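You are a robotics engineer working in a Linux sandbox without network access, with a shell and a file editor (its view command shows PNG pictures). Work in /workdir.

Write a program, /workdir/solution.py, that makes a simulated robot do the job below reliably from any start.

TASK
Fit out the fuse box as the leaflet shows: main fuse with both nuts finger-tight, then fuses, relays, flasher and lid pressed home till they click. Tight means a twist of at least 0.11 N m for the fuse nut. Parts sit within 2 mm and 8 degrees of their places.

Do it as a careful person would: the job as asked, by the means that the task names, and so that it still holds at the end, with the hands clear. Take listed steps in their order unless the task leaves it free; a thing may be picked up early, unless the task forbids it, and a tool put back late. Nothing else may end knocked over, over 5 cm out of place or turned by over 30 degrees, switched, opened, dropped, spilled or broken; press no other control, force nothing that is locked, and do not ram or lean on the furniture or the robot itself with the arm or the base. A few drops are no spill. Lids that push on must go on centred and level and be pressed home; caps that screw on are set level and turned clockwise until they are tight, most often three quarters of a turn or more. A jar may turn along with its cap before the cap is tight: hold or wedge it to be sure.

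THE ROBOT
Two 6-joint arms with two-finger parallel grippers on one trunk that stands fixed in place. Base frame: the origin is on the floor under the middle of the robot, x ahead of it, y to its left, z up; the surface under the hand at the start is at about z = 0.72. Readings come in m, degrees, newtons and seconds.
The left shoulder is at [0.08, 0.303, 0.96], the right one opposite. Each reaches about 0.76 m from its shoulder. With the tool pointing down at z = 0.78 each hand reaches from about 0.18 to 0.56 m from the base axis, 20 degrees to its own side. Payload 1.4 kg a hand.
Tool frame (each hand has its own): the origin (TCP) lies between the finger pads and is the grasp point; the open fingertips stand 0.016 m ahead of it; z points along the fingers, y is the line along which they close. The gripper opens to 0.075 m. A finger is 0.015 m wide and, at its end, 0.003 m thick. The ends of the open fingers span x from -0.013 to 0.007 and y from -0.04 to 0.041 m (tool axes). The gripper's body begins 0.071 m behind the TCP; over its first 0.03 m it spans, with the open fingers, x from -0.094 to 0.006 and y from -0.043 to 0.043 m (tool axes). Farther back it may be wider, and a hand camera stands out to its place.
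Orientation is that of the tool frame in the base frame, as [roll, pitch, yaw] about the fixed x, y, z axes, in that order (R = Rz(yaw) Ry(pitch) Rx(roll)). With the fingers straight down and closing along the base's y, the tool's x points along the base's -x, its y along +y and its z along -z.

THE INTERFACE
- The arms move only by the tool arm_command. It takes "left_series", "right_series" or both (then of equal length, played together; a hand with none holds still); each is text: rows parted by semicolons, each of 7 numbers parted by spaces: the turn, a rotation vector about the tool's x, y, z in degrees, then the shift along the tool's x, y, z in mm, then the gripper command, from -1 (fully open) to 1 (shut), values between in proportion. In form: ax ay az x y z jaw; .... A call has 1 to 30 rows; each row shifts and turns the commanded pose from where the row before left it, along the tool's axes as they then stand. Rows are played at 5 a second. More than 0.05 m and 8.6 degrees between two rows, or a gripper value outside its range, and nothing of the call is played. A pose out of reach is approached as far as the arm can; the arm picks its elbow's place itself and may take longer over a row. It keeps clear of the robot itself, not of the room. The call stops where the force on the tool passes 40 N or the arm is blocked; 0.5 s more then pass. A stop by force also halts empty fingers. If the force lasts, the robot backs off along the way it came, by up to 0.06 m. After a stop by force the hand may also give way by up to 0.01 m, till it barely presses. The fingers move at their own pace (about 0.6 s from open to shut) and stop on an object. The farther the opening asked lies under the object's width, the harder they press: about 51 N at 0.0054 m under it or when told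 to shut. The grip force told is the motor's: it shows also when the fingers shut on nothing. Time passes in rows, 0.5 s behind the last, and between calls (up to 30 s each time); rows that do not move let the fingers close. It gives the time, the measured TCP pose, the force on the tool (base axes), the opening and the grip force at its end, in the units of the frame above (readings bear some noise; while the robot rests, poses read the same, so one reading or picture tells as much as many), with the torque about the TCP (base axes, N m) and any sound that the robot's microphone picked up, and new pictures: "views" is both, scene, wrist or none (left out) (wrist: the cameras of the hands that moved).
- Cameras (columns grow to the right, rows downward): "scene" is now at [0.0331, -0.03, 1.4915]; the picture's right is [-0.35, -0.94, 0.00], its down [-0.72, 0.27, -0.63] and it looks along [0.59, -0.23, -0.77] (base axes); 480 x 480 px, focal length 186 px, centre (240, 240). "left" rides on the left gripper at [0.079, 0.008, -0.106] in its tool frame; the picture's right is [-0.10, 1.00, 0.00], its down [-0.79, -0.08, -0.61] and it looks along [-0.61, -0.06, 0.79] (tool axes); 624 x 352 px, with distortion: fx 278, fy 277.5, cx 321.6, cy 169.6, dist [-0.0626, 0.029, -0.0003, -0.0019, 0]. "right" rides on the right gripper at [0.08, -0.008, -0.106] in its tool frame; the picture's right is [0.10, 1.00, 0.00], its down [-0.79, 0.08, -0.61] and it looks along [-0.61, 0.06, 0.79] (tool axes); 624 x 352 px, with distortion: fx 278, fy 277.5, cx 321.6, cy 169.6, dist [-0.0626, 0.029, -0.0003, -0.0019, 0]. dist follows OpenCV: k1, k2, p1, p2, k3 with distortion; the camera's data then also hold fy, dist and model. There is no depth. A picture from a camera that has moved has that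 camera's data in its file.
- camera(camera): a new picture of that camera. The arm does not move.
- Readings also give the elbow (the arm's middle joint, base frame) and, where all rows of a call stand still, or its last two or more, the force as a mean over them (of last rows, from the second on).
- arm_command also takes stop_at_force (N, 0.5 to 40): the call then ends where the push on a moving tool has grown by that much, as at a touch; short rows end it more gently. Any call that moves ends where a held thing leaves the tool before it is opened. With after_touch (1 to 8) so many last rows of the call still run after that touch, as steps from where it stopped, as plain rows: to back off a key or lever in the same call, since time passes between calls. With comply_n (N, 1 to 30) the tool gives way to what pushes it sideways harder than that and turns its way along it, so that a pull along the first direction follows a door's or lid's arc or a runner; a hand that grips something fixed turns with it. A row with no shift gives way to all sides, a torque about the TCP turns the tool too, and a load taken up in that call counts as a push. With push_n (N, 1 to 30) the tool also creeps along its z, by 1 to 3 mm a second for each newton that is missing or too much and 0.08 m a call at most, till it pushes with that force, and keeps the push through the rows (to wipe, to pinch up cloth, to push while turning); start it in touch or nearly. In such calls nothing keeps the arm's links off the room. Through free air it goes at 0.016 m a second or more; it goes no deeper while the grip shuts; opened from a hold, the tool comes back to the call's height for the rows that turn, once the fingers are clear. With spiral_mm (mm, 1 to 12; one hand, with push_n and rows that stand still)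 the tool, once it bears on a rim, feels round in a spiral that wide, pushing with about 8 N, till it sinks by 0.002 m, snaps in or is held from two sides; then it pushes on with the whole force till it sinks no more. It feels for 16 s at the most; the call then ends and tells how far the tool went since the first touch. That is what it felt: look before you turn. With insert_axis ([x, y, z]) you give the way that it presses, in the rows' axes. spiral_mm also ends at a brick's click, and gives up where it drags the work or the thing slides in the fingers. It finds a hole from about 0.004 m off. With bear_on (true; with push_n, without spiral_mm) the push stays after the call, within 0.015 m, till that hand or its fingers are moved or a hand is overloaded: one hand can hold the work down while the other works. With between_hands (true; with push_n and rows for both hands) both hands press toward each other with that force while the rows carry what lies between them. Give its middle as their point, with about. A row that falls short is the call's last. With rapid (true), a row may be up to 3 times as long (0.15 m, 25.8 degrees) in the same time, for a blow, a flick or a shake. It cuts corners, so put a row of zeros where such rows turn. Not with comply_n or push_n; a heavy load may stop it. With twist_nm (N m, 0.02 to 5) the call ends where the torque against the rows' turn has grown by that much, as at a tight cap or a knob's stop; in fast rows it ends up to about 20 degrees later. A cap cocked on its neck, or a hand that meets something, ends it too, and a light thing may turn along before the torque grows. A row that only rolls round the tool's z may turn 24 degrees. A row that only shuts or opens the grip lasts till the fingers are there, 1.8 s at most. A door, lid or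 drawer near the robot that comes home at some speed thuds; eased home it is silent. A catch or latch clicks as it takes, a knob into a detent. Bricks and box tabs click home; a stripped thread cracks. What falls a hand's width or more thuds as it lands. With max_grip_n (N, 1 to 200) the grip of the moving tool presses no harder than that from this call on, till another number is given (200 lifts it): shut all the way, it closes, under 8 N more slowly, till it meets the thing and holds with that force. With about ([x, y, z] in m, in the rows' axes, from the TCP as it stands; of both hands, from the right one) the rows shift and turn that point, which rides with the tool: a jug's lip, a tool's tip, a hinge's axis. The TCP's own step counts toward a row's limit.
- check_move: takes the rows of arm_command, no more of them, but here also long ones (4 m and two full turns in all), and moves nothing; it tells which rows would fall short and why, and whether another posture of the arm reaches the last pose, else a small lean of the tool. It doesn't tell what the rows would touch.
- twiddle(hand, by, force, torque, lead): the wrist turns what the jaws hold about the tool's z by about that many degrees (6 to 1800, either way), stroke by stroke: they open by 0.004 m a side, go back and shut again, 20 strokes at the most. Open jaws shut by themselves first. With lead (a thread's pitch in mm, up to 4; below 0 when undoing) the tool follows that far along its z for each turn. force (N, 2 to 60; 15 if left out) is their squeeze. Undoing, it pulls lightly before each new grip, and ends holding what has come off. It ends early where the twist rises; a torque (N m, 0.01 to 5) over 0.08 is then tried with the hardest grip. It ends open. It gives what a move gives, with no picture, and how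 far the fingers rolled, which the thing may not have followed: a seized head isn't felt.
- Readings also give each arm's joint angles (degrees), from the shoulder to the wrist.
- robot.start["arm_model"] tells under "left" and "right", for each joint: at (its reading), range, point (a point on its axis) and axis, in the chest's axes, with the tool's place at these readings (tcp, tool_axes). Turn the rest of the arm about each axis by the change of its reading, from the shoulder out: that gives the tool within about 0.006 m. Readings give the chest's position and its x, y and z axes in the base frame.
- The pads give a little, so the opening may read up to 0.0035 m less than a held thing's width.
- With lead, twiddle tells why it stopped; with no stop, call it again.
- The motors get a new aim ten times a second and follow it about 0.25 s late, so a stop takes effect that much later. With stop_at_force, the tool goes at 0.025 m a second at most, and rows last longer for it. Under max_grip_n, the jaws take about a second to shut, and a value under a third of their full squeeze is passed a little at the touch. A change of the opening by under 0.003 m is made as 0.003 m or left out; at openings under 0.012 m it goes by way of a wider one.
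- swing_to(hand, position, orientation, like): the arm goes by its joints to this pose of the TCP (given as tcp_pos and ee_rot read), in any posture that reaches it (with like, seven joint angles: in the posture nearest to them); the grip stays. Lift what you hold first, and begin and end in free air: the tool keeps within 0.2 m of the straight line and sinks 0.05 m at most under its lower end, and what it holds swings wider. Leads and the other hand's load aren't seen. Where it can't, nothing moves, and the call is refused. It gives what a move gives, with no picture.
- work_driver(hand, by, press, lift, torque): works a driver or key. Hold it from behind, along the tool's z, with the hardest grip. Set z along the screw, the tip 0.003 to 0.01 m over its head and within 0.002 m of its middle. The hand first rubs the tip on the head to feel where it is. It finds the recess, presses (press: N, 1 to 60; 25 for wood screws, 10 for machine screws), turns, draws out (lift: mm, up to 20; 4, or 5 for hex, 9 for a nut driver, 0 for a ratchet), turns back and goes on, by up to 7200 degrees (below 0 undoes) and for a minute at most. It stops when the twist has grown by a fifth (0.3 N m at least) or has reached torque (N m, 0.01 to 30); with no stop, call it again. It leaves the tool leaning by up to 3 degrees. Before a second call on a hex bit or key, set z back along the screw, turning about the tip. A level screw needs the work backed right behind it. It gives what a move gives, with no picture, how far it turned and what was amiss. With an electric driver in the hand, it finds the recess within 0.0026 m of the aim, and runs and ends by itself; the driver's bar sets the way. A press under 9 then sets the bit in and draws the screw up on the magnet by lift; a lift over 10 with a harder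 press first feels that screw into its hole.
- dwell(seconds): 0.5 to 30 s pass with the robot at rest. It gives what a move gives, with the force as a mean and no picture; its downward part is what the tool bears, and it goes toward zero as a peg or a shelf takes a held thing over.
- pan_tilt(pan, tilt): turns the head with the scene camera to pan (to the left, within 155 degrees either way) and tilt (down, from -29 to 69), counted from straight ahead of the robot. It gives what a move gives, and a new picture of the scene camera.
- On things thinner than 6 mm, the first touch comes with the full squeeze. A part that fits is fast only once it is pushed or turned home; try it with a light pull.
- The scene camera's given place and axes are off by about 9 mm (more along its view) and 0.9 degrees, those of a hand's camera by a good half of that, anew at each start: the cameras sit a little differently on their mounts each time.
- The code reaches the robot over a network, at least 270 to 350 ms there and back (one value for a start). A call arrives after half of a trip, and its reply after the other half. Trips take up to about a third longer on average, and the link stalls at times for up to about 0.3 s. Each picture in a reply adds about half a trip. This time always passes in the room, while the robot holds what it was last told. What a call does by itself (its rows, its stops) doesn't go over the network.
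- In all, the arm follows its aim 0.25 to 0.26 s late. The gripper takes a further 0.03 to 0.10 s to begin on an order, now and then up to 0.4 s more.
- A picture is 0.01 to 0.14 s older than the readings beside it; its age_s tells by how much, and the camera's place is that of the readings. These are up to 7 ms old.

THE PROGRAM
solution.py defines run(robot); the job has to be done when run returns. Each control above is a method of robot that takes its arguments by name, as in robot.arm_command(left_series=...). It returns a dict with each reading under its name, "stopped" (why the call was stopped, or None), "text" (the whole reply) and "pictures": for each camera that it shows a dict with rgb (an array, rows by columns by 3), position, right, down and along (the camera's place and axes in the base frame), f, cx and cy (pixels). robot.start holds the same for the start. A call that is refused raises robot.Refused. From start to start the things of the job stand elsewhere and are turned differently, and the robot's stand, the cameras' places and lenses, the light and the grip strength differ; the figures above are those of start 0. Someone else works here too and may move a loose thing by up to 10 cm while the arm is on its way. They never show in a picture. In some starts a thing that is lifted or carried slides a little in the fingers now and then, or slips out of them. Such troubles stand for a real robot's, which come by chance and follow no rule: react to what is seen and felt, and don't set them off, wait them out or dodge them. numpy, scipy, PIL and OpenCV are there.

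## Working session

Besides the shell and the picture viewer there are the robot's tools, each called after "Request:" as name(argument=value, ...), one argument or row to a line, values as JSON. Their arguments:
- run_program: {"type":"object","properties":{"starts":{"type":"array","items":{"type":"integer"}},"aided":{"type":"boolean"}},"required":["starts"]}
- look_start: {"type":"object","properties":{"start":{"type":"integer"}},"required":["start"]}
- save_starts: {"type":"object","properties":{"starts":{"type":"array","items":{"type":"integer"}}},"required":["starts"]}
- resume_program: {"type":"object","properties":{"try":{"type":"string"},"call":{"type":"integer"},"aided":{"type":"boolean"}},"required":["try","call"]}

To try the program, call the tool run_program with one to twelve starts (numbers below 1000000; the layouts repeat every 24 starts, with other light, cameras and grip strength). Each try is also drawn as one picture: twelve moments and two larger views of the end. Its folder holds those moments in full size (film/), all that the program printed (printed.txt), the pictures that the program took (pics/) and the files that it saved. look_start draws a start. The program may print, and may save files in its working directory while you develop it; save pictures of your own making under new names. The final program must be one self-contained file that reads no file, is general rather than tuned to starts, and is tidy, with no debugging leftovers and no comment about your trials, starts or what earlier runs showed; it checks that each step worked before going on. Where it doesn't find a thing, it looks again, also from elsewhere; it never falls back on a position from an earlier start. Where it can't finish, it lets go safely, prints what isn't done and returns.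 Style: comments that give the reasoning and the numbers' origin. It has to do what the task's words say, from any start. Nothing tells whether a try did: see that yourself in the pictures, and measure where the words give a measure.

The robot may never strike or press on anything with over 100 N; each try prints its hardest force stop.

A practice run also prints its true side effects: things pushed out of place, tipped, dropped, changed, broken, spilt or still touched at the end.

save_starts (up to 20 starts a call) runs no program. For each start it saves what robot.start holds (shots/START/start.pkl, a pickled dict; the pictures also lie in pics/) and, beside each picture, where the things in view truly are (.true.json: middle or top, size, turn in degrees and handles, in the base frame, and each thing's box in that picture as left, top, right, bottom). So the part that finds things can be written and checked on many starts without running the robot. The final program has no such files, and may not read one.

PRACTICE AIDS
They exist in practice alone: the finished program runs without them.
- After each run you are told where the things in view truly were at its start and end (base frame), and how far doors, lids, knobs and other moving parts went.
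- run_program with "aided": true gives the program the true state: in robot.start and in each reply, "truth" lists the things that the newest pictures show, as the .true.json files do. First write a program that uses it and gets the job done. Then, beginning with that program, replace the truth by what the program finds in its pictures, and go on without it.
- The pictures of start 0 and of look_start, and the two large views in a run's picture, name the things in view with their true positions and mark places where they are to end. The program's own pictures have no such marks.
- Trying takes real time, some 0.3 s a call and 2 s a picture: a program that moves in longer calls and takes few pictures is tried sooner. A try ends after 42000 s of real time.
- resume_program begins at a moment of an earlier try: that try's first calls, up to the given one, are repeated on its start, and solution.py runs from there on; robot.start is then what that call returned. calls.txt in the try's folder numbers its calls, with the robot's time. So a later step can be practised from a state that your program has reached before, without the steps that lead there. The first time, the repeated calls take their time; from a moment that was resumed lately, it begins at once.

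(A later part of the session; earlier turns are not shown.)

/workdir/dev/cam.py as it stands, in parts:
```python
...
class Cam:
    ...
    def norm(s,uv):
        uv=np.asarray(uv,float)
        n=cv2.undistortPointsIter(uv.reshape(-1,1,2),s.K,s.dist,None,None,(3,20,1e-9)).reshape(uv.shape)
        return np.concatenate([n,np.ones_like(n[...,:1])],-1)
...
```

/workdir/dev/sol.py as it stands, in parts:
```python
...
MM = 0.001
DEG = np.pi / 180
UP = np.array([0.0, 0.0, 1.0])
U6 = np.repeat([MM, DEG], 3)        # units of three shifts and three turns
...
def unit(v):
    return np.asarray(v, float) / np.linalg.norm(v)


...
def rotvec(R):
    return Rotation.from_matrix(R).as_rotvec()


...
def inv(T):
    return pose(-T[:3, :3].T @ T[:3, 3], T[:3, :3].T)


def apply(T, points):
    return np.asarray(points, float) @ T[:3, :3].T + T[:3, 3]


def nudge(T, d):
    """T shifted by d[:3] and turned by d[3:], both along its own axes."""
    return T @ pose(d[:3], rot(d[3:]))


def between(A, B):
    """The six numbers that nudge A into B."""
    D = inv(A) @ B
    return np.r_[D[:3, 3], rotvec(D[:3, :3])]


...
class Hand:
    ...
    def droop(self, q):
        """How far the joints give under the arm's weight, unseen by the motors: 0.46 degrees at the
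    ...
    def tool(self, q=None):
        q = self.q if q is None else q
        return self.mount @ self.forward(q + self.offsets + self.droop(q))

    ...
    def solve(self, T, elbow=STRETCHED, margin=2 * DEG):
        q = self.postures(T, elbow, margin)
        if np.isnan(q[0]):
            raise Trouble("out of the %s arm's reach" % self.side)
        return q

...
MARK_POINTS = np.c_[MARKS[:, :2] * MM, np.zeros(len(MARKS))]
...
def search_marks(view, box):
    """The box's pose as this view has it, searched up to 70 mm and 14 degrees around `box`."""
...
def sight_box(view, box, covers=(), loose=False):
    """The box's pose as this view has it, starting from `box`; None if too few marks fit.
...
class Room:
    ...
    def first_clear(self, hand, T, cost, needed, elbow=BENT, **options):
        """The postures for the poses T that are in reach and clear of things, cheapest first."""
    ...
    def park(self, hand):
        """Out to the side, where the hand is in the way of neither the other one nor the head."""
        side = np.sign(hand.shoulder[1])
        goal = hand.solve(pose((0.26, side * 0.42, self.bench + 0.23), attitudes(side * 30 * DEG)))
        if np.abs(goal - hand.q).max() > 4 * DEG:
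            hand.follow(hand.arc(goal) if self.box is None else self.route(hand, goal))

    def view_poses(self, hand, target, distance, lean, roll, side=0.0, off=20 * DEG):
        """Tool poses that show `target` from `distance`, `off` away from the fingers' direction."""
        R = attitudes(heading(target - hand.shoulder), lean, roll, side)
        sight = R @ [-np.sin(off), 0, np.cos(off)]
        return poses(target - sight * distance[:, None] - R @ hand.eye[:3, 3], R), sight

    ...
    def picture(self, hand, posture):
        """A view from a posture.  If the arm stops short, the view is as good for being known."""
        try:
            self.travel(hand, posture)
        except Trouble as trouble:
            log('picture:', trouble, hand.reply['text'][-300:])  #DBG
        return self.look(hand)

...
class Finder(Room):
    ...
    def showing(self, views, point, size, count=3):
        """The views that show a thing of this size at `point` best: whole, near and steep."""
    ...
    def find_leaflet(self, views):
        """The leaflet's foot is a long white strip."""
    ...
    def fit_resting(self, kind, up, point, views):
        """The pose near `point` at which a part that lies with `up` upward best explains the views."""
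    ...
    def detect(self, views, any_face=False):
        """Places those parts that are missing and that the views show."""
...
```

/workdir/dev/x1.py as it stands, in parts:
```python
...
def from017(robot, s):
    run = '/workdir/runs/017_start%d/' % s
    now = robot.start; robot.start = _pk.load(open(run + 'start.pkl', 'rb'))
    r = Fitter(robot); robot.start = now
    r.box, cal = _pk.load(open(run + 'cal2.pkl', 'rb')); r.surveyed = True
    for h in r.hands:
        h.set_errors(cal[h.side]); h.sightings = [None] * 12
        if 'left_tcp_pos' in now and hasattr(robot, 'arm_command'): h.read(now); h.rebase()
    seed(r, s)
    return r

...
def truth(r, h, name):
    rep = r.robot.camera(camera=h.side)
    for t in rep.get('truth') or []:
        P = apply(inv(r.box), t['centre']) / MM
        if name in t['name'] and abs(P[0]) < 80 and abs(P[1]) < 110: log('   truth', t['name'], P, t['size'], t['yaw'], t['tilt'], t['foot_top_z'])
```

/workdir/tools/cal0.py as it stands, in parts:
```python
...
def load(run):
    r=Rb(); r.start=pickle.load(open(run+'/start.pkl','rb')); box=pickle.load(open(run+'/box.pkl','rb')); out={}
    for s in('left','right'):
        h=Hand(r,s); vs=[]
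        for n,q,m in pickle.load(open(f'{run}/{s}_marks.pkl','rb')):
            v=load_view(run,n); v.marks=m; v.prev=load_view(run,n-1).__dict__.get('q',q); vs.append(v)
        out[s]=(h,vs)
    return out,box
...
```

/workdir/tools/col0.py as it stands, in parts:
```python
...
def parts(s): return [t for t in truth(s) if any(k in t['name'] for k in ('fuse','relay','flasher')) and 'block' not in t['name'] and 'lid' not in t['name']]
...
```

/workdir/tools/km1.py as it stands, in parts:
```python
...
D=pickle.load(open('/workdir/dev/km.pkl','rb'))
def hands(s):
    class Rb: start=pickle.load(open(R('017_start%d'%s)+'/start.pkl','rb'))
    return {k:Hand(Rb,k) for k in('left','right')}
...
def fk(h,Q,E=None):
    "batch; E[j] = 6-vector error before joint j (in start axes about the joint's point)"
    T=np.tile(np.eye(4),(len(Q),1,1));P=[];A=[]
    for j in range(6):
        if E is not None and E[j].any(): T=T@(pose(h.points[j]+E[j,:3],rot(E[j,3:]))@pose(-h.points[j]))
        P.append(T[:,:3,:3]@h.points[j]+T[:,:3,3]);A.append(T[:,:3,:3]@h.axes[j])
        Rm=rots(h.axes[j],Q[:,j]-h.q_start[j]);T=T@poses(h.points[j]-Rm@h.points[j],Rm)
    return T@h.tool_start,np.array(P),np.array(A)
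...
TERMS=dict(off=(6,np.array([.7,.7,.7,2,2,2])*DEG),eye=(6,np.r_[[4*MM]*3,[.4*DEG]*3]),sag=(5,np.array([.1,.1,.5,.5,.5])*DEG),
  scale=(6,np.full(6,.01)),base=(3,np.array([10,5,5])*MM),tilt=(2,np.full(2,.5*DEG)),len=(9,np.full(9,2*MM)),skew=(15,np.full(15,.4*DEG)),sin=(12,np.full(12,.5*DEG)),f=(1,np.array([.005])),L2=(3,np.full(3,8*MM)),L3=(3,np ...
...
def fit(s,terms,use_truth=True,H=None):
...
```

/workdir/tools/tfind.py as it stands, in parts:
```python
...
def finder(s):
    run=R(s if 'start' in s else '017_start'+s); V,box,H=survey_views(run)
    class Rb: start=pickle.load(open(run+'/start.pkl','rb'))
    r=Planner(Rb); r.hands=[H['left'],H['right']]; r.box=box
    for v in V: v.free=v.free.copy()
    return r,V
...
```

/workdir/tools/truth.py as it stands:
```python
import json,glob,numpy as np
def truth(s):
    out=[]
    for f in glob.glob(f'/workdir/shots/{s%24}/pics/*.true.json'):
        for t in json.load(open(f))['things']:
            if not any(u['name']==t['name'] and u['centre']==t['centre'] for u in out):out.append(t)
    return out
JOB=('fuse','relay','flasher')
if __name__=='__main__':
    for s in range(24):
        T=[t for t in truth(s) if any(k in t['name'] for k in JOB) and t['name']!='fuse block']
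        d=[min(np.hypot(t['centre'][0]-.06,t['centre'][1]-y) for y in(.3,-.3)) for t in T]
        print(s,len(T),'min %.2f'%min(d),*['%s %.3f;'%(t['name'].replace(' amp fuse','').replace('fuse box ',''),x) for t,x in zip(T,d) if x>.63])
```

```bash
cd /workdir; cat tools/km1.py tools/km4.py tools/recal.py tools/vm.py dev/e3.py; ls runs | awk -F_ '{print $1}' | uniq -c | tr '\n' ' '; ls runs | grep 017
```

```text
import sys;sys.path[:0]=['/workdir/dev','/workdir/tools']
from vm import *
import pickle,time
D=pickle.load(open('/workdir/dev/km.pkl','rb'))
def hands(s):
    class Rb: start=pickle.load(open(R('017_start%d'%s)+'/start.pkl','rb'))
    return {k:Hand(Rb,k) for k in('left','right')}
def rots(axis,a): return Rotation.from_rotvec(a[:,None]*axis).as_matrix()
def fk(h,Q,E=None):
    "batch; E[j] = 6-vector error before joint j (in start axes about the joint's point)"
    T=np.tile(np.eye(4),(len(Q),1,1));P=[];A=[]
    for j in range(6):
        if E is not None and E[j].any(): T=T@(pose(h.points[j]+E[j,:3],rot(E[j,3:]))@pose(-h.points[j]))
        P.append(T[:,:3,:3]@h.points[j]+T[:,:3,3]);A.append(T[:,:3,:3]@h.axes[j])
        Rm=rots(h.axes[j],Q[:,j]-h.q_start[j]);T=T@poses(h.points[j]-Rm@h.points[j],Rm)
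    return T@h.tool_start,np.array(P),np.array(A)
def torques(h,Q):
    T,P,A=fk(h,Q);grip=T[:,:3,:3]@[-.035,0,-.09]+T[:,:3,3]
    masses=[(2,(P[1]+P[2])/2,1.2),(3,(P[2]+P[3])/2,1.0),(4,P[4],.45),(5,P[5],.4),(6,grip,.8)]
    return np.array([sum((np.cross(c-P[j],[0,0,-9.81*m])*A[j]).sum(1) for k,c,m in masses if k>j) for j in range(6)]).T
TERMS=dict(off=(6,np.array([.7,.7,.7,2,2,2])*DEG),eye=(6,np.r_[[4*MM]*3,[.4*DEG]*3]),sag=(5,np.array([.1,.1,.5,.5,.5])*DEG),
  scale=(6,np.full(6,.01)),base=(3,np.array([10,5,5])*MM),tilt=(2,np.full(2,.5*DEG)),len=(9,np.full(9,2*MM)),skew=(15,np.full(15,.4*DEG)),sin=(12,np.full(12,.5*DEG)),f=(1,np.array([.005])),L2=(3,np.full(3,8*MM)),L3=(3,np.full(3,8*MM)),L4=(3,np.full(3,8*MM)),L5=(3,np.full(3,8*MM)),L1=(3,np.full(3,8*MM)),comp=(3,np.full(3,1.)),comq=(3,np.full(3,1.)))
def cam(h,Q,tau,p):
    q=Q+p['off'];E=np.zeros((6,6))
    if 'sag' in p: q=q+tau*np.r_[0,p['sag']]
    if 'scale' in p: q=q+(Q-np.array([0,.8,1.2,1,1.57,0]))*p['scale']
    if 'sin' in p: q=q+np.sin(Q)*p['sin'][:6]+np.cos(Q)*p['sin'][6:]
    if 'base' in p: E[0,:3]=p['base']
    if 'tilt' in p: E[0,3:5]=p['tilt']
    if 'len' in p: E[2:5,:3]=p['len'].reshape(3,3)
    if 'skew' in p: E[1:,3:]=p['skew'].reshape(5,3)
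    for j in range(1,6):
        if 'L%d'%j in p: E[j,:3]+=p['L%d'%j]
    T=fk(h,q,E)[0]
    if 'comp' in p or 'comq' in p:
        T0,P,A=fk(h,Q);J=np.cross(A,T0[:,:3,3]-P)
        if 'comp' in p: T[:,:3,3]-=np.einsum('jnd,j->nd',J[3:],p['off'][3:]*p['comp'])
        else:
            d=np.einsum('jnd,j->nd',J[3:],p['off'][3:]*p['comq']);q[:,:3]-=np.linalg.solve(J[:3].transpose(1,2,0),d[...,None])[...,0];T=fk(h,q,E)[0]
    return T@nudge(h.eye_drawn,p['eye'])
def fit(s,terms,use_truth=True,H=None):
    d=D[s];H=H or hands(s);terms=['off','eye']+terms;data={}
    for k,h in H.items():
        v=View.__new__(View);v.K,v.dist=d['K'][k];o=d['marks'][k]+d['obs'][k];Q=np.array([x[0] for x in o]);nm=len(d['marks'][k])
        idx=np.concatenate([[i]*len(x[1]) for i,x in enumerate(o)]);P=np.vstack([x[1] for x in o]);uv=np.vstack([x[2] for x in o])
        h.offsets,h.eye=d['cal'][k];W=[]
        for q,p,_ in d['marks'][k]:
            pr=[]
            for e in np.vstack([np.zeros(6),np.diag(PLAY)]):
                v.T=h.tool(q+e)@h.eye;pr.append(v.project(apply(d['box'],p)).ravel())
            sw=np.array(pr[1:])-pr[0];W.append(np.linalg.inv(np.linalg.cholesky(sw.T@sw+.2**2*np.eye(sw.shape[1]))))
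        from scipy.linalg import block_diag
        data[k]=(v,Q,torques(h,Q),idx,P,uv,idx<nm,block_diag(*W))
    n=sum(TERMS[t][0] for t in terms)
    def unpack(x):
        box=shift(z=.75-d['box'][2,3])@d['box']@shift(*x[:3]*[.03,.03,.004])@turn(z=x[3]*.1);ps={};i=4
        for k in H:
            ps[k]={}
            for t in terms: ps[k][t]=x[i:i+TERMS[t][0]]*TERMS[t][1];i+=TERMS[t][0]
        return box,ps
    def errs(x,parts=False):
        box,ps=unpack(x);out=[x];raw=[[],[]]
        for k,h in H.items():
            v,Q,tau,idx,P,uv,m,W=data[k];C=cam(h,Q,tau,ps[k])[idx];X=np.where(m[:,None],apply(box,P),P)
            Pc=np.einsum('nij,ni->nj',C[:,:3,:3],X-C[:,:3,3])
            if 'f' in ps[k]: Pc[:,2]*=1+ps[k]['f']
            e=v.pixels(Pc)-uv;out.append(W@e[m].ravel());raw[0].append(e[m]);raw[1].append(e[~m])
            if use_truth: out.append(e[~m].ravel()/.9)
        return [np.sqrt((np.vstack(r)**2).mean()) for r in raw] if parts else np.concatenate(out)
    f=least_squares(errs,np.zeros(4+2*n),max_nfev=8,ftol=1e-3)
    return f,unpack(f.x),errs(f.x,True)
if __name__=='__main__':
    HH={s:hands(s) for s in D}
    for terms in [[],['sag'],['scale'],['sin'],['base'],['tilt'],['len'],['skew'],['f']] if len(sys.argv)<2 else [a.split(',') for a in sys.argv[1:]]:
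        r=[fit(s,terms,H=HH[s]) for s in D]
        ev=np.mean([2*f.cost+np.linalg.slogdet(f.jac.T@f.jac)[1] for f,_,_ in r])
        print(terms,'evidence %.1f chi2 %.1f'%(ev,np.mean([2*f.cost for f,_,_ in r])),'px',np.mean([e for _,_,e in r],0))
        for t in ['off']+terms:
            a=np.array([ps[k][t] for _,(_,ps),_ in r for k in ps])/(MM if t in('base','len') or t[0]=='L' else 1 if t[:3]=='com' else .01 if t in('scale','f') else DEG);print('    ',t,'mean',a.mean(0),'sd',a.std(0))
import sys;sys.path[:0]=['/workdir/dev','/workdir/tools']
import km1; from km1 import *
cam0=km1.cam;MEAN={}
def cam(h,Q,tau,p):
    p={k:v+MEAN.get(k,0) for k,v in p.items()}
    p['base']=p['base']+[(3.8+p['tie'][0])*p['off'][3]/DEG*MM,0,0];p['off']=p['off']+np.array([(.27+p['tie'][1])*p['off'][4],0,0,0,0,0])
    _,lift,bend,wrist,yaw,_=((Q-h.zeros)*h.signs).T;fore=lift-bend;pitch=fore+wrist;d=np.zeros_like(Q);c=p['dr']
    d[:,1]=c[0]*(np.cos(lift)+.6*np.cos(fore)+.25*np.cos(pitch));d[:,3]=c[1]*np.cos(pitch)*np.cos(yaw);d[:,4]=c[2]*np.tanh(10*np.sin(yaw))
    d[:,2]=c[3]*(np.cos(fore)+.4*np.cos(pitch))
    p['off']=p['off']+d*h.signs
    return cam0(h,Q,tau,p)
km1.cam=cam
T=TERMS
T['tilt']=(2,np.array([.25,.25])*DEG);MEAN['tilt']=np.array([0,-.7])*DEG
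T['dr']=(4,np.array([.3,.4,.1,.2])*DEG);T['tie']=(2,np.array([.3,.05]))
T['base']=(3,np.array([1.5,2,2])*MM);T['off']=(6,np.array([.3,.3,.3,2.5,1.6,2])*DEG)
HH={s:hands(s) for s in D}
for it in range(4):
    r=[fit(s,['base','tilt','dr','tie'],s!=16,H=HH[s]) for s in D]
    ev=np.mean([2*f.cost+np.linalg.slogdet(f.jac.T@f.jac)[1] for f,_,_ in r])
    print('evidence %.1f chi2 %.1f'%(ev,np.mean([2*f.cost for f,_,_ in r])),'px',np.median([e for _,_,e in r],0),'boxz',np.mean([b[2,3] for _,(b,_),_ in r]))
    for t in ['off','eye','base','tilt','dr','tie']:
        a=np.array([ps[k][t] for _,(_,ps),_ in r for k in ps]);u=MM if t=='base' else 1 if t=='tie' else np.repeat([MM,DEG],3) if t=='eye' else DEG
        if it==3: print('    ',t,'mean',(MEAN.get(t,0)+a.mean(0))/u,'sd',a.std(0)/u)
        if t!='eye': MEAN[t]=MEAN.get(t,0)+1.3*a.mean(0)*(np.array([0,1,1,0,0,0]) if t=='off' else np.array([1,0,1]) if t=='base' else 1)
print(HH[3]['left'].signs,HH[3]['right'].signs)
# recalibrate runs 017 with the present model -> run/cal2.pkl
import sys;sys.path[:0]=['/workdir/dev','/workdir/tools']
from vm import *
import pickle,time
for s in (3,7,9,10,11,14,16,18,19,20,23):
    run=R('017_start%d'%s)
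    class Rb: start=pickle.load(open(run+'/start.pkl','rb'))
    H={k:Hand(Rb,k) for k in('left','right')};box=pickle.load(open(run+'/box.pkl','rb'));t0=time.time()
    for k,h in H.items():
        for n,q,m in pickle.load(open(run+'/%s_marks.pkl'%k,'rb')):
            v=load_view(run,n);v.marks=m;h.sightings.append(v)
    for _ in range(2): box=calibrate(list(H.values()),box,.72)
    pickle.dump((box,{k:h.errors for k,h in H.items()}),open(run+'/cal2.pkl','wb'))
    print(s,time.time()-t0)
# vm.py RUN cols scale n1 n2 a-b ... : montage of kept views
import sys;sys.path[:0]=['/workdir/dev','/workdir/tools']
from sol import *; from mont import *
import glob
def R(r):
    if r=='.': return sorted(glob.glob('/workdir/runs/*_start*'))[-1]
    return r if '/' in r else sorted(glob.glob('/workdir/runs/'+r+('' if 'start' in r else '_*')))[-1]
def nums(args):
    return [n for a in args for n in (range(int(a.split('-')[0]),int(a.split('-')[1])+1) if '-' in a else [int(a)])]
if __name__=='__main__':
    run=R(sys.argv[1]);t=[];args=sys.argv[4:];crop=None
    if args[0].startswith('c'): crop=[int(x) for x in args[0][1:].split(',')] if len(args[0])>1 else [222,60,200,150];args=args[1:]
    for n in nums(args):
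        v=load_view(run,n);im=v.rgb[:,:,::-1]
        if crop: im=im[crop[1]:crop[1]+crop[3],crop[0]:crop[0]+crop[2]]
        sc=float(sys.argv[3]);im=cv2.resize(np.ascontiguousarray(im),None,fx=sc,fy=sc,interpolation=cv2.INTER_AREA if sc<1 else cv2.INTER_CUBIC)
        cv2.putText(im,'%d%s'%(n,v.side[0]),(3,14),0,.5,(0,255,255),1);t.append(im)
    mont(t,int(sys.argv[2]))


def run(robot):
    r = Room(robot)
    _pk.dump(robot.start, open('start.pkl', 'wb'))
    for h in r.hands: r.park(h)
    r.find_box()
    out = {}
    for h in r.nearest_first(r.box[:3, 3]):
        r.study_box(h)
        log('survey', h.side)
        out[h.side] = [v.n for v in r.survey(h)]
        r.park(h)
        _pk.dump([(v.n, v.q, v.marks) for v in h.sightings], open(h.side + '_marks.pkl', 'wb'))
    _pk.dump(r.box, open('box.pkl', 'wb'))
    _pk.dump((out, {h.side: (h.offsets, h.eye) for h in r.hands}), open('survey.pkl', 'wb'))
      1 002       1 004       1 005       1 006       1 007       1 008       1 009       1 010       2 011       1 012       1 013       1 014       1 015       1 016      12 017       1 018       1 019       1 020       1 021       1 022       1 023       1 024       1 025       1 026       1 027       1 028       1 029 017_start10
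017_start11
017_start14
017_start16
017_start18
017_start19
017_start2
017_start20
017_start23
017_start3
017_start7
017_start9
```

```bash
cd /workdir; cat tools/km0.py | head -30; cat > /tmp/k16.py <<'E'
import sys;sys.path[:0]=['/workdir/dev','/workdir/tools']
from tfind import *
for s in sys.argv[1:]:
    r,V=finder(s); r.find_leaflet(V); r.detect(V)
    print('##',s,[ (h.errors[:6]/DEG) for h in r.hands], r.box[:3,3])
    T=truth(int(s))
    for v in V:
        o=[]
        b=sight_box(v,r.box,loose=True)
        if b is not None: o.append('box %s'%(between(r.box,b)/U6).round(1))
        e=[]
        for p in r.parts[3:-1]:
            if p.T is None or not r.showing([v],p.T[:3,3],.012): continue
            if np.linalg.norm(p.T[:3,3]-v.centre)>.36: continue
            sc,P=r.fit_resting(p.kind,p.kind.ups[0],p.T[:3,3],[v])
            c=apply(P,(p.kind.bulk.low+p.kind.bulk.high)/2); th=min(T,key=lambda t:np.linalg.norm(t['centre']-c))
            if sc>.45 and np.linalg.norm(th['centre']-c)<.025: e.append((c-th['centre'])[:2]/MM)
        print(v.hand.side[0],(v.q/DEG).round(),'lean %.0f'%(np.arccos(-v.tool[2,2])/DEG),len(e),np.median(e,0).round(1) if e else '',*o)
E
OMP_NUM_THREADS=1 python3 /tmp/k16.py 16
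```

```text
# measurements: (q, 3D true point, pixel) from survey views + marks
import sys;sys.path[:0]=['/workdir/dev','/workdir/tools']
from vis0 import *
D={}
for s in S:
    run=R('017_start%d'%s);V,box,H=survey_views(run);obs={'left':[],'right':[]}
    for v in V:
        prep(v,box);pts=[];uv=[]
        for th,c in zip(parts(s),TM[s]):
            n=th['name'].split()[0]
            if n not in('ten','fifteen','twenty','thirty','five') or th['tilt']!=90 or c[2]>.7235 or not best_views([v],c) or np.linalg.norm(c-v.centre)>.36: continue
            k=KK[n];x,y,yaw=combinations(*[np.arange(-.012,.013,.004)]*2,(th['yaw']+np.array([-5,5]))*DEG)
            T,sc=evolve(lambda T:np.subtract(*coverage(k.shape,T,[v])),k.resting(k.ups[0],c[0]+x,c[1]+y,yaw,.72),np.array([2*MM,2*MM,0,0,0,3*DEG]))
            T,con=fit_edges(k.shape,T,[v],np.array([2*MM,2*MM,.01*MM,.1*DEG,.1*DEG,8*DEG]))
            if overlap(k.shape,T,[v])>.72 and abs(wrap(heading(T[:3,2])/DEG-th['yaw'],360))<6:
                pts.append([*th['centre'][:2],.72255]);uv.append(v.project(apply(T,(k.shape.low+k.shape.high)/2)))
        if pts: obs[v.side].append((v.q,np.array(pts),np.array(uv)))
    marks={k:[(q,MARK_POINTS[m[0]],m[1]) for n,q,m in pickle.load(open(run+'/%s_marks.pkl'%k,'rb'))] for k in obs}
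    D[s]=dict(obs=obs,marks=marks,box=box,cal={k:(H[k].offsets,H[k].eye) for k in H},K={v.side:(v.K,v.dist) for v in V})
    print(s,[(len(o),sum(len(x[1]) for x in o)) for o in obs.values()])
pickle.dump(D,open('/workdir/dev/km.pkl','wb'))
## 16 [array([-0.17,  0.2 ,  0.14,  1.16, -2.65,  0.37]), array([-0.03,  0.01, -0.17,  4.92, -0.34,  1.46])] [ 0.5  -0.2   0.75]
r [ 53.  21. 108.  47.  90. -86.] lean 1 0 
r [ 32.   8. 126.  52.  89. -84.] lean 10 3 [-1.6 -2.3]
r [-22.  21. 115.  58.  89. -27.] lean 19 4 [-2.8 -0.9]
r [-62.  31.  96.  62.  90. -28.] lean 14 1 [-2.   1.1]
r [-48.  50.  64.  75.  89. -28.] lean 14 1 [-2.2 -0.2]
r [-18.  43.  82.  71.  89. -28.] lean 20 1 [-2.4 -1.1]
r [ 15.  41.  81.  68.  89. -28.] lean 15 2 [-3.2 -1.1] box [-1.5 -1.8  0.1 -0.1  0.3 -0.2]
r [ 36.  61.  43.  82.  90. -29.] lean 10 1 [4.  0.6]
r [ 26.  54.  53.  64.  90. -28.] lean 4 1 [5.2 1.8]
r [  7.  60.  44.  81.  90. -29.] lean 10 4 [6.5 4. ] box [ 4.5  6.1  1.9  0.1 -1.3  0.6]
r [-17.  53.  57.  75.  90. -28.] lean 10 3 [1.6 1.2] box [0.  1.7 0.5 0.1 0.2 0.3]
r [-40.  59.  44.  77.  90. -29.] lean 5 0 
r [-35.  56.  50.  59.  90. -29.] lean 10 0 
r [-16.  53.  55.  63.  90. -28.] lean 5 2 [ 5.1 -2.1]
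r [  4.  59.  43.  68.  90. -28.] lean 5 4 [10.8  1.2] box [ 7.9  3.6  0.5 -0.3 -0.2  0.5]
r [ 20.  60.  42.  57.  91. -28.] lean 15 1 [8.  0.4]
r [ 18.  56.  59.  36.  92. -87.] lean 24 1 [ 2.5 -1.7]
r [  2.  55.  55.  50.  91. -88.] lean 15 1 [5.  3.7]
r [-14.  51.  62.  47.  91. -88.] lean 14 4 [ 1.8 -1.3]
r [-30.  52.  62.  41.  92. -88.] lean 20 2 [4.1 3.2]
l [ 39.  20. 108.  49.  92. -84.] lean 1 0  box [ 1.4  0.   1.2 -0.1 -0.1  0.1]
l [ 33.  42.  73.  62.  92. -86.] lean 1 0 
l [ 30.  55.  52.  61.  93. -86.] lean 10 1 [-2.6 -7.5]
l [ 28.  57.  54.  41.  94. -87.] lean 25 0 
```

```bash
cd /workdir; cat > tools/km5.py <<'E'
import sys;sys.path[:0]=['/workdir/dev','/workdir/tools']
import km1; from km1 import *
G=dict(lam=None,w=1.,n=1,at=0)
def jac(h,q):
    T,P,A=fk(h,q);return T,np.concatenate([np.cross(A,T[:,:3,3]-P),A],2).transpose(1,2,0)
def cam(h,Q,tau,p):
    off=p['off']+np.array([.28*p['off'][4],0,0,0,0,0])*G.get('j1',1);base=p['base']+np.array([3.9*off[3]/DEG,0,-1.3])*MM
    q=Q+off+h.droop(Q);E=np.zeros((6,6));E[0,3:5]=p['tilt']+[0,-.86*DEG]
    if not G.get('j1',1): base=base+np.array([0,G['ky']*off[4]/DEG,0])*MM
    if G['lam'] is None: E[0,:3]=base
    else:
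        W=np.array([1,1,1]+[G['w']]*3);T0,J=jac(h,q if G['at'] else Q);e=np.tile(np.r_[base,0,0,0],(len(Q),1));dq=0;q0=q if G['at'] else Q
        for it in range(G['n']):
            Jw=J*W[:,None];dq=dq+np.einsum('nij,ni->nj',Jw,np.linalg.solve(Jw@Jw.transpose(0,2,1)+G['lam']**2*np.eye(6),(e*W)[...,None])[...,0])
            if it+1<G['n']:
                T,J=jac(h,q0+dq);e=np.c_[T0[:,:3,3]+base-T[:,:3,3],Rotation.from_matrix(T0[:,:3,:3]@T[:,:3,:3].transpose(0,2,1)).as_rotvec()]
        q=q+dq
    return fk(h,q,E)[0]@nudge(h.eye_drawn,p['eye'])
km1.cam=cam
T=TERMS
T['tilt']=(2,np.array([.22,.22])*DEG);T['base']=(3,np.array([2,2,2])*MM);T['off']=(6,np.array([.25,.25,.25,2.5,1.6,2])*DEG)
HH={s:hands(s) for s in D}
for s in D:
    for k,h in HH[s].items(): h.mount=np.eye(4); h.droop0=h.droop
def go(S=None,**g):
    G.update(g);r=[fit(s,['base','tilt'],True,H=HH[s]) for s in S or D]
    print(g,'chi2',np.round([2*f.cost for f,_,_ in r]),'sum %.0f'%sum(2*f.cost for f,_,_ in r),'px',np.mean([e for _,_,e in r],0),flush=True);return r
if __name__=='__main__':
    for s in D: print(s,[(D[s]['cal'][k][0][3:5]/DEG).round(1) for k in('left','right')],end=' ')
    print();go()
    for lam in(.001,.02,.04,.07): go(lam=lam)
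    go(lam=.02,n=3);go(lam=.05,n=3)
E
OMP_NUM_THREADS=1 timeout 550 python3 tools/km5.py
```

```text
3 [array([3.6, 2.5]), array([ 2.2, -1.3])] 7 [array([-3.4, -0.7]), array([-3.1, -0.5])] 9 [array([-0.1,  1.6]), array([-0.9, -0.4])] 10 [array([ 4.1, -0.3]), array([-1.9,  0.6])] 11 [array([1.3, 3.2]), array([-2.6, -0.8])] 14 [array([-2.2,  1.1]), array([0.6, 1.2])] 16 [array([ 1.3, -2.4]), array([ 4.7, -0.2])] 18 [array([2.4, 1.1]), array([-2.2, -2.4])] 19 [array([-3.8,  0.1]), array([1.1, 0.9])] 20 [array([-1.1, -1. ]), array([-1.4, -0.9])] 23 [array([-0.7, -1. ]), array([ 1.3, -0.6])] 
{} chi2 [411. 378. 269. 329. 256. 315. 807. 277. 320. 327. 402.] sum 4090 px [0.93 1.18]
{'lam': 0.001} chi2 [353. 379. 271. 260. 256. 313. 578. 287. 322. 326. 406.] sum 3749 px [0.91 1.14]
{'lam': 0.02} chi2 [355. 376. 268. 249. 261. 316. 530. 290. 325. 328. 412.] sum 3711 px [0.9  1.13]
{'lam': 0.04} chi2 [387. 425. 272. 263. 307. 334. 477. 317. 361. 348. 436.] sum 3928 px [0.94 1.18]
{'lam': 0.07} chi2 [500. 631. 293. 359. 435. 374. 607. 406. 489. 401. 495.] sum 4990 px [1.12 1.38]
{'lam': 0.02, 'n': 3} chi2 [414. 378. 269. 328. 257. 314. 759. 277. 321. 328. 403.] sum 4048 px [0.94 1.16]
{'lam': 0.05, 'n': 3} chi2 [371. 382. 268. 278. 262. 317. 576. 285. 326. 329. 408.] sum 3803 px [0.91 1.14]
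```

```bash
cd /workdir; cat > /tmp/k6.py <<'E'
import sys;sys.path[:0]=['/workdir/dev','/workdir/tools']
from km5 import *
S=[3,7,10,11,16,19]
go(S,lam=.015,at=0,n=1,w=1)
go(S,at=1)
go(S,at=1,lam=.03)
go(S,at=0,lam=.015,w=.3)
go(S,at=0,lam=.015,w=.1)
go(S,at=0,lam=.015,w=1,j1=0,ky=0)
go(S,ky=1.5);go(S,ky=-1.5)
r=go(S,j1=1,lam=.02)
for s,(f,(b,ps),e) in zip(S,r):
    for k in ps: print(s,k,ps[k]['off']/DEG,ps[k]['base']/MM,ps[k]['tilt']/DEG)
E
OMP_NUM_THREADS=1 timeout 550 python3 /tmp/k6.py
```

```text
{'lam': 0.015, 'at': 0, 'n': 1, 'w': 1} chi2 [353. 376. 252. 258. 549. 323.] sum 2110 px [0.92 1.28]
{'at': 1} chi2 [350. 377. 251. 258. 553. 323.] sum 2113 px [0.92 1.28]
{'at': 1, 'lam': 0.03} chi2 [363. 389. 249. 276. 498. 336.] sum 2110 px [0.93 1.27]
{'at': 0, 'lam': 0.015, 'w': 0.3} chi2 [362. 378. 267. 259. 588. 324.] sum 2178 px [0.94 1.3 ]
{'at': 0, 'lam': 0.015, 'w': 0.1} chi2 [490. 428. 425. 303. 842. 360.] sum 2847 px [1.07 1.43]
{'at': 0, 'lam': 0.015, 'w': 1, 'j1': 0, 'ky': 0} chi2 [368. 378. 253. 272. 556. 322.] sum 2149 px [0.93 1.29]
{'ky': 1.5} chi2 [373. 378. 254. 285. 565. 322.] sum 2178 px [0.93 1.29]
{'ky': -1.5} chi2 [371. 380. 252. 269. 553. 323.] sum 2147 px [0.93 1.29]
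{'j1': 1, 'lam': 0.02} chi2 [355. 376. 249. 261. 530. 325.] sum 2096 px [0.92 1.28]
3 left [ 0.4   0.08  0.09  3.59  2.35 -0.02] [ 4.14 -0.06 -2.47] [ 0.09 -0.04]
3 right [ 0.09 -0.09  0.25  2.4  -1.45 -2.  ] [ 2.09  0.46 -2.26] [0.04 0.02]
7 left [-0.28  0.12  0.21 -3.36 -1.01 -1.34] [-1.03  0.8   0.87] [ 0.38 -0.12]
7 right [ 0.29  0.13  0.21 -2.84 -0.63  2.8 ] [ 0.18 -2.51 -1.24] [-0.08 -0.36]
10 left [ 0.13  0.21  0.2   3.94 -0.43  1.65] [ 2.63  3.74 -1.34] [-0.09 -0.08]
10 right [ 0.04  0.03 -0.28 -1.87  0.61  1.71] [-1.86 -0.02  0.95] [0.09 0.14]
11 left [0.09 0.04 0.3  1.41 2.92 0.12] [ 2.16 -3.03 -1.59] [ 0.03 -0.08]
11 right [-0.16  0.19  0.29 -2.88 -1.18 -2.3 ] [-1.16  0.68  1.95] [-0.17 -0.2 ]
16 left [ 0.05  0.18  0.11  1.2  -2.62  0.3 ] [ 2.96  2.26 -0.7 ] [0.13 0.22]
16 right [-0.27  0.47 -0.48  5.08 -0.43  1.56] [-0.66 -0.34 -3.46] [-0.34  0.11]
19 left [ 0.01 -0.01  0.27 -4.22  0.22 -3.06] [-0.53  0.49  2.62] [-0.41 -0.03]
19 right [-0.17  0.02  0.4   1.05  0.48  1.57] [ 1.93  1.57 -1.35] [ 0.03 -0.23]
```

```bash
cd /workdir; grep -n "def from017" -A 12 dev/x1.py >/dev/null; sed -i 's/; r.surveyed = True/; r.leaflet = _pk.load(open("\/workdir\/dev\/found%d.pkl" % s, "rb"))[0]/' dev/x1.py; ls dev/found*; cat > dev/e11.py <<'E'

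def run(robot):
    s = int(_os.getcwd().split('start')[-1]); r = from017(robot, s)
    for p, T in zip(r.parts, _pk.load(open('/workdir/dev/found%d.pkl' % s, 'rb'))[1]): p.T = T
    out = {}
    for h in r.hands:
        rng = np.random.default_rng(1); n = 6000
        T, sight = r.view_poses(h, r.box[:3, 3], rng.uniform(.16, .27, n), rng.uniform(-35, 45, n) * DEG, rng.uniform(-100, 100, n) * DEG, rng.uniform(-30, 30, n) * DEG, 25 * DEG)
        Q = np.array(list(r.first_clear(h, T[sight[:, 2] < -.62], lambda q: q[:, 0], 45 * MM, elbow=24 * DEG)))
        w = np.array([1, 1, 2.5, .7, .5, .25]); chosen = [Q[0]]
        while len(chosen) < 36: chosen.append(Q[np.linalg.norm((Q[:, None] - chosen) * w, axis=2).min(1).argmax()])
        out[h.side] = []
        while chosen:
            q = chosen.pop(int(np.argmin([np.linalg.norm(q - h.q) for q in chosen])))
            v = r.picture(h, q); b = sight_box(v, search_marks(v, r.box), loose=True)
            if b is not None: out[h.side].append((v.q, v.marks, inv(b) @ v.T, v.K, v.dist))
        r.park(h)
    _pk.dump(out, open('views.pkl', 'wb'))
E
tools/build dev/x1.py dev/e11.py; head -3 runs/017_start16/calls.txt; tail -2 runs/017_start16/calls.txt
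```

```text
dev/found10.pkl
dev/found11.pkl
dev/found14.pkl
dev/found16.pkl
dev/found18.pkl
dev/found19.pkl
dev/found20.pkl
dev/found23.pkl
dev/found3.pkl
dev/found7.pkl
dev/found9.pkl
1 5.8 s arm_command
2 8.9 s arm_command
3 10.5 s pan_tilt
152 300.2 s arm_command
153 302.0 s arm_command
```

Request:
run_program(
  starts=[16,10,19],
)

```text
start 16: the program ran to its end; ended at 338 s after 150 calls; force stops 0; side effects: none; picture: runs/030_start16/film.png
truly, at the start (base frame, m): main fuse middle [0.53, 0.153, 0.726], turned -71.0 degrees; ten amp fuse middle [0.379, -0.106, 0.722], turned 24.0 degrees; fifteen amp fuse middle [0.238, -0.396, 0.722], turned 1.0 degrees; twenty amp fuse middle [0.376, -0.152, 0.722], turned 73.0 degrees; ten amp fuse middle [0.621, -0.393, 0.722], turned -115.0 degrees; thirty amp fuse middle [0.494, -0.071, 0.726], turned 63.0 degrees; fifteen amp fuse middle [0.707, -0.488, 0.722], turned -125.0 degrees; five amp fuse middle [0.6, -0.34, 0.722], turned -142.0 degrees; twenty amp fuse middle [0.351, -0.266, 0.722], turned 45.0 degrees; horn relay middle [0.643, -0.495, 0.734], turned 9.0 degrees; fan relay middle [0.619, -0.556, 0.734], turned -134.0 degrees; pump relay middle [0.255, -0.273, 0.734], turned 126.0 degrees; flasher unit middle [0.458, -0.645, 0.734], turned -120.0 degrees; cartridge fuse middle [0.298, -0.541, 0.726], turned -82.0 degrees; cartridge fuse middle [0.204, -0.358, 0.726], turned 138.0 degrees; fuse nut middle [0.346, -0.191, 0.725], turned 33.0 degrees
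truly, at the end (base frame, m): main fuse middle [0.53, 0.153, 0.726], turned -71.0 degrees; ten amp fuse middle [0.379, -0.106, 0.722], turned 24.0 degrees; fifteen amp fuse middle [0.238, -0.396, 0.722], turned 1.0 degrees; twenty amp fuse middle [0.376, -0.152, 0.722], turned 73.0 degrees; ten amp fuse middle [0.621, -0.393, 0.722], turned -115.0 degrees; thirty amp fuse middle [0.494, -0.071, 0.726], turned 63.0 degrees; fifteen amp fuse middle [0.707, -0.488, 0.722], turned -125.0 degrees; five amp fuse middle [0.6, -0.34, 0.722], turned -142.0 degrees; twenty amp fuse middle [0.351, -0.266, 0.722], turned 45.0 degrees; horn relay middle [0.643, -0.495, 0.734], turned 9.0 degrees; fan relay middle [0.619, -0.556, 0.734], turned -134.0 degrees; pump relay middle [0.255, -0.273, 0.734], turned 126.0 degrees; flasher unit middle [0.458, -0.645, 0.734], turned -120.0 degrees; cartridge fuse middle [0.298, -0.541, 0.726], turned -82.0 degrees; cartridge fuse middle [0.204, -0.358, 0.726], turned 138.0 degrees; fuse nut middle [0.346, -0.191, 0.725], turned 33.0 degrees

start 10: the program ran to its end; ended at 347 s after 151 calls; force stops 0; side effects: none; picture: runs/030_start10/film.png
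truly, at the start (base frame, m): main fuse middle [0.422, 0.164, 0.726], turned 2.0 degrees; ten amp fuse middle [0.281, -0.294, 0.722], turned -150.0 degrees; fifteen amp fuse middle [0.376, 0.018, 0.722], turned -173.0 degrees; twenty amp fuse middle [0.379, -0.297, 0.722], turned 146.0 degrees; ten amp fuse middle [0.646, -0.134, 0.722], turned -70.0 degrees; thirty amp fuse middle [0.494, -0.154, 0.722], turned 67.0 degrees; fifteen amp fuse middle [0.526, -0.134, 0.73], turned 159.0 degrees; five amp fuse middle [0.403, -0.111, 0.722], turned 71.0 degrees; twenty amp fuse middle [0.292, -0.023, 0.722], turned -80.0 degrees; horn relay middle [0.695, -0.232, 0.734], turned -118.0 degrees; fan relay middle [0.57, -0.453, 0.734], turned -119.0 degrees; pump relay middle [0.353, -0.169, 0.734], turned 3.0 degrees; flasher unit middle [0.322, -0.213, 0.734], turned 148.0 degrees; cartridge fuse middle [0.611, -0.026, 0.726], turned 17.0 degrees; fuse nut middle [0.585, 0.208, 0.725], turned 173.0 degrees; fuse nut middle [0.608, 0.024, 0.725], turned 49.0 degrees
truly, at the end (base frame, m): main fuse middle [0.422, 0.164, 0.726], turned 2.0 degrees; ten amp fuse middle [0.281, -0.294, 0.722], turned -150.0 degrees; fifteen amp fuse middle [0.376, 0.018, 0.722], turned -173.0 degrees; twenty amp fuse middle [0.379, -0.297, 0.722], turned 146.0 degrees; ten amp fuse middle [0.646, -0.134, 0.722], turned -70.0 degrees; thirty amp fuse middle [0.494, -0.154, 0.722], turned 67.0 degrees; fifteen amp fuse middle [0.526, -0.134, 0.73], turned 159.0 degrees; five amp fuse middle [0.403, -0.111, 0.722], turned 71.0 degrees; horn relay middle [0.695, -0.232, 0.734], turned -118.0 degrees; fan relay middle [0.57, -0.453, 0.734], turned -119.0 degrees; pump relay middle [0.353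, -0.169, 0.734], turned 3.0 degrees; flasher unit middle [0.322, -0.213, 0.734], turned 148.0 degrees; cartridge fuse middle [0.253, -0.359, 0.726], turned 123.0 degrees; cartridge fuse middle [0.611, -0.026, 0.726], turned 17.0 degrees; fuse nut middle [0.585, 0.208, 0.725], turned 173.0 degrees; fuse nut middle [0.608, 0.024, 0.725], turned 49.0 degrees

start 19: the program ran to its end; ended at 317 s after 150 calls; force stops 0; side effects: none; picture: runs/030_start19/film.png
truly, at the start (base frame, m): main fuse middle [0.439, 0.184, 0.726], turned -123.0 degrees; ten amp fuse middle [0.355, -0.168, 0.722], turned 13.0 degrees; fifteen amp fuse middle [0.645, -0.278, 0.722], turned -122.0 degrees; twenty amp fuse middle [0.47, -0.179, 0.73], turned -10.0 degrees; ten amp fuse middle [0.375, -0.099, 0.722], turned -147.0 degrees; thirty amp fuse middle [0.408, -0.182, 0.722], turned 172.0 degrees; fifteen amp fuse middle [0.427, -0.134, 0.722], turned -130.0 degrees; five amp fuse middle [0.3, -0.295, 0.722], turned 164.0 degrees; twenty amp fuse middle [0.643, -0.188, 0.722], turned 89.0 degrees; horn relay middle [0.652, -0.402, 0.734], turned 152.0 degrees; fan relay middle [0.4, -0.015, 0.734], turned 173.0 degrees; pump relay middle [0.374, -0.383, 0.734], turned 45.0 degrees; flasher unit middle [0.272, -0.126, 0.734], turned 119.0 degrees; cartridge fuse middle [0.506, -0.476, 0.726], turned 95.0 degrees; cartridge fuse middle [0.656, -0.137, 0.726], turned 35.0 degrees; fuse nut middle [0.678, -0.001, 0.725], turned -171.0 degrees
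truly, at the end (base frame, m): main fuse middle [0.439, 0.184, 0.726], turned -123.0 degrees; ten amp fuse middle [0.355, -0.168, 0.722], turned 13.0 degrees; fifteen amp fuse middle [0.645, -0.278, 0.722], turned -122.0 degrees; twenty amp fuse middle [0.47, -0.179, 0.73], turned -10.0 degrees; ten amp fuse middle [0.375, -0.099, 0.722], turned -147.0 degrees; thirty amp fuse middle [0.408, -0.182, 0.722], turned 172.0 degrees; fifteen amp fuse middle [0.427, -0.134, 0.722], turned -130.0 degrees; five amp fuse middle [0.3, -0.295, 0.722], turned 164.0 degrees; twenty amp fuse middle [0.643, -0.188, 0.722], turned 89.0 degrees; horn relay middle [0.652, -0.402, 0.734], turned 152.0 degrees; fan relay middle [0.4, -0.015, 0.734], turned 173.0 degrees; pump relay middle [0.374, -0.383, 0.734], turned 45.0 degrees; flasher unit middle [0.272, -0.126, 0.734], turned 119.0 degrees; cartridge fuse middle [0.506, -0.476, 0.726], turned 95.0 degrees; cartridge fuse middle [0.656, -0.137, 0.726], turned 35.0 degrees; fuse nut middle [0.662, -0.08, 0.725], turned -40.0 degrees
```

```bash
cd /workdir; cat > tools/km6.py <<'E'
import sys;sys.path[:0]=['/workdir/dev','/workdir/tools']
import km5,km1; from km5 import *
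for s in (16,10,19):
    o=pickle.load(open(R('030_start%d'%s)+'/views.pkl','rb'))
    for k in o:
        D[s]['marks'][k]=D[s]['marks'][k]+[(q,MARK_POINTS[m[0]],m[1]) for q,m,_,_,_ in o[k]]
        h=HH[s][k]
def res(s,k,r):
    f,(box,ps),_=r;o=pickle.load(open(R('030_start%d'%s)+'/views.pkl','rb'))[k];h=HH[s][k];Q=np.array([x[0] for x in o]);C=km1.cam(h,Q,None,ps[k])
    out=[]
    for (q,m,B,K,d),c in zip(o,C):
        T=box@B;rad=unit((c[:3,3]-h.shoulder)*(1,1,0));F=np.array([rad,np.cross(UP,rad),UP])
        e=(T@inv(c));out.append(np.r_[q/DEG,F@(apply(e,box[:3,3])-box[:3,3])/MM,F@rotvec(e[:3,:3])/DEG])
    out=np.array(out);return out[np.argsort(out[:,2])]
if __name__=='__main__':
    S=[16,10,19]
    r=go(S)
    for lam in (.001,.02,.03,.04): go(S,lam=lam)
    G.update(lam=None)
    np.set_printoptions(precision=1)
    print(res(16,'right',r[0]))
E
OMP_NUM_THREADS=1 timeout 550 python3 tools/km6.py
```

```text
{} chi2 [2726. 2498. 3992.] sum 9216 px [1.74 1.71]
{'lam': 0.001} chi2 [1770. 1770. 4683.] sum 8223 px [1.55 2.08]
{'lam': 0.02} chi2 [1710. 1558. 3825.] sum 7092 px [1.48 1.59]
{'lam': 0.03} chi2 [1657. 1593. 3176.] sum 6426 px [1.51 1.55]
{'lam': 0.04} chi2 [1628. 1697. 2953.] sum 6278 px [1.56 1.56]
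[[  21.1   68.9   34.8   81.7   98.9  -25.6   -8.    -1.7   -0.9   -0.    -0.1   -0.7]
 [  19.2   56.4   46.4   79.2   96.5  -17.9   -2.7    0.2   -0.5    0.2   -0.1   -0.2]
 [  -2.3   64.3   47.    78.8   70.9   82.9   -5.3   -3.     0.3    0.2   -0.4   -0.6]
 [  27.8   55.3   51.1   78.4  114.5   93.7    0.5    0.3    0.7    0.    -0.2   -0.1]
 [   1.    55.8   51.9   79.2   67.1  -81.5   -1.7   -2.7   -0.3    0.2    0.1   -0.3]
 [  33.4   56.    56.1   75.5  117.2  -40.3    3.3    0.9    0.3   -0.2   -0.7    0.1]
 [  21.6   49.    63.7   66.1  108.    74.7    3.    -0.6    1.    -0.1   -0.3    0.1]
 [  -3.9   50.6   65.4   66.1   65.9   62.2    1.3   -0.5    0.6    0.    -0.8    0. ]
 [  21.3   51.6   68.5   59.2   94.9  -59.9    2.8    0.1    0.7    0.2   -0.4   -0.1]
 [  30.8   44.5   74.2   59.   117.6   41.9    2.    -1.     0.     0.    -0.1   -0.1]
 [   7.2   39.1   75.5   57.7   80.7   28.2    1.4    0.9    0.7    0.    -0.2    0.2]
 [   0.2   42.    75.8   61.6   66.   -97.5    2.    -0.     0.4    0.2   -0.1   -0.3]
 [  15.6   39.4   83.8   49.2  102.    92.9    0.5   -1.2    1.2   -0.    -0.1    0. ]
 [  -8.2   41.3   87.    48.7   58.9   70.2    1.3    0.3    0.    -0.1   -0.6    0.1]
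 [  27.5   31.    89.2   51.3  108.5  -83.6    1.    -0.8    0.5    0.3   -0.5   -0.1]
 [   1.7   33.3   89.9   49.6   68.3 -102.5    0.8   -0.1    0.5    0.1    0.1   -0.1]
 [  22.9   26.8   96.8   41.9  107.1   93.5    0.9   -0.1    0.4    0.2   -0.1    0.3]
 [  -6.2   31.2   97.    39.7   60.1   17.3    0.4    0.4    0.    -0.2   -0.     0.1]
 [   3.1   29.6  101.6   35.9   66.3  -93.2    0.5   -0.4    0.8   -0.     0.    -0. ]
 [  17.3   25.3  102.5   31.6   94.7   -2.9    0.7   -0.8    0.7    0.    -0.    -0. ]
 [  -5.4   32.5  107.8   21.6   63.1   66.4   -0.1   -0.8    0.2   -0.1   -0.1   -0.1]
 [  38.5   32.8  108.5   23.8  127.5  -30.9    0.4   -0.9   -0.3    0.2    0.     0. ]
 [  22.1   26.3  110.3   23.3  113.5   98.4    0.3    0.3    0.6   -0.    -0.     0.1]
 [  11.6   13.9  115.7   25.2   85.9    0.4    0.7    0.5   -0.5    0.1   -0.1    0. ]
 [  30.7   14.8  120.7   21.3  113.5  -77.7   -0.1   -1.2   -0.1    0.1   -0.    -0.2]
 [   0.1   18.6  121.7   16.1   63.9 -104.4    0.1   -0.8    0.1   -0.1   -0.    -0.1]
 [  -9.9   18.5  122.    14.6   55.3   35.8    0.2    1.6   -0.5   -0.1   -0.1    0.2]
 [  13.5   13.2  123.9   13.2   94.7   95.5   -0.5   -0.9   -0.3   -0.1    0.    -0.1]
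 [  42.9   26.2  130.8   -2.1  134.5  -64.6   -0.5   -1.2   -0.6    0.2    0.1    0. ]
 [   7.7   11.3  133.2   -2.7   83.6   48.3    0.     0.    -0.2    0.    -0.2    0.2]
 [ -15.2   21.3  135.8   -8.9   46.4   55.2   -0.8    1.6   -0.5   -0.2    0.1    0.1]
 [   0.     6.8  140.4   -2.6   68.  -110.4   -0.8    0.1   -0.5   -0.1   -0.1   -0.1]
 [  22.5    2.9  143.2   -7.1  105.6   90.1   -1.    -0.5   -0.4   -0.1   -0.    -0. ]
 [  41.    14.6  143.6  -14.3  128.8  -63.5   -0.7    0.2   -0.2    0.1    0.1    0.1]
 [   4.9    6.3  151.1  -25.3   80.1   73.6   -0.4    1.3    0.3   -0.    -0.2    0.3]
 [  13.4    3.1  155.1  -26.2   87.3  -91.1   -1.4    0.3   -0.1    0.    -0.1    0. ]]
```

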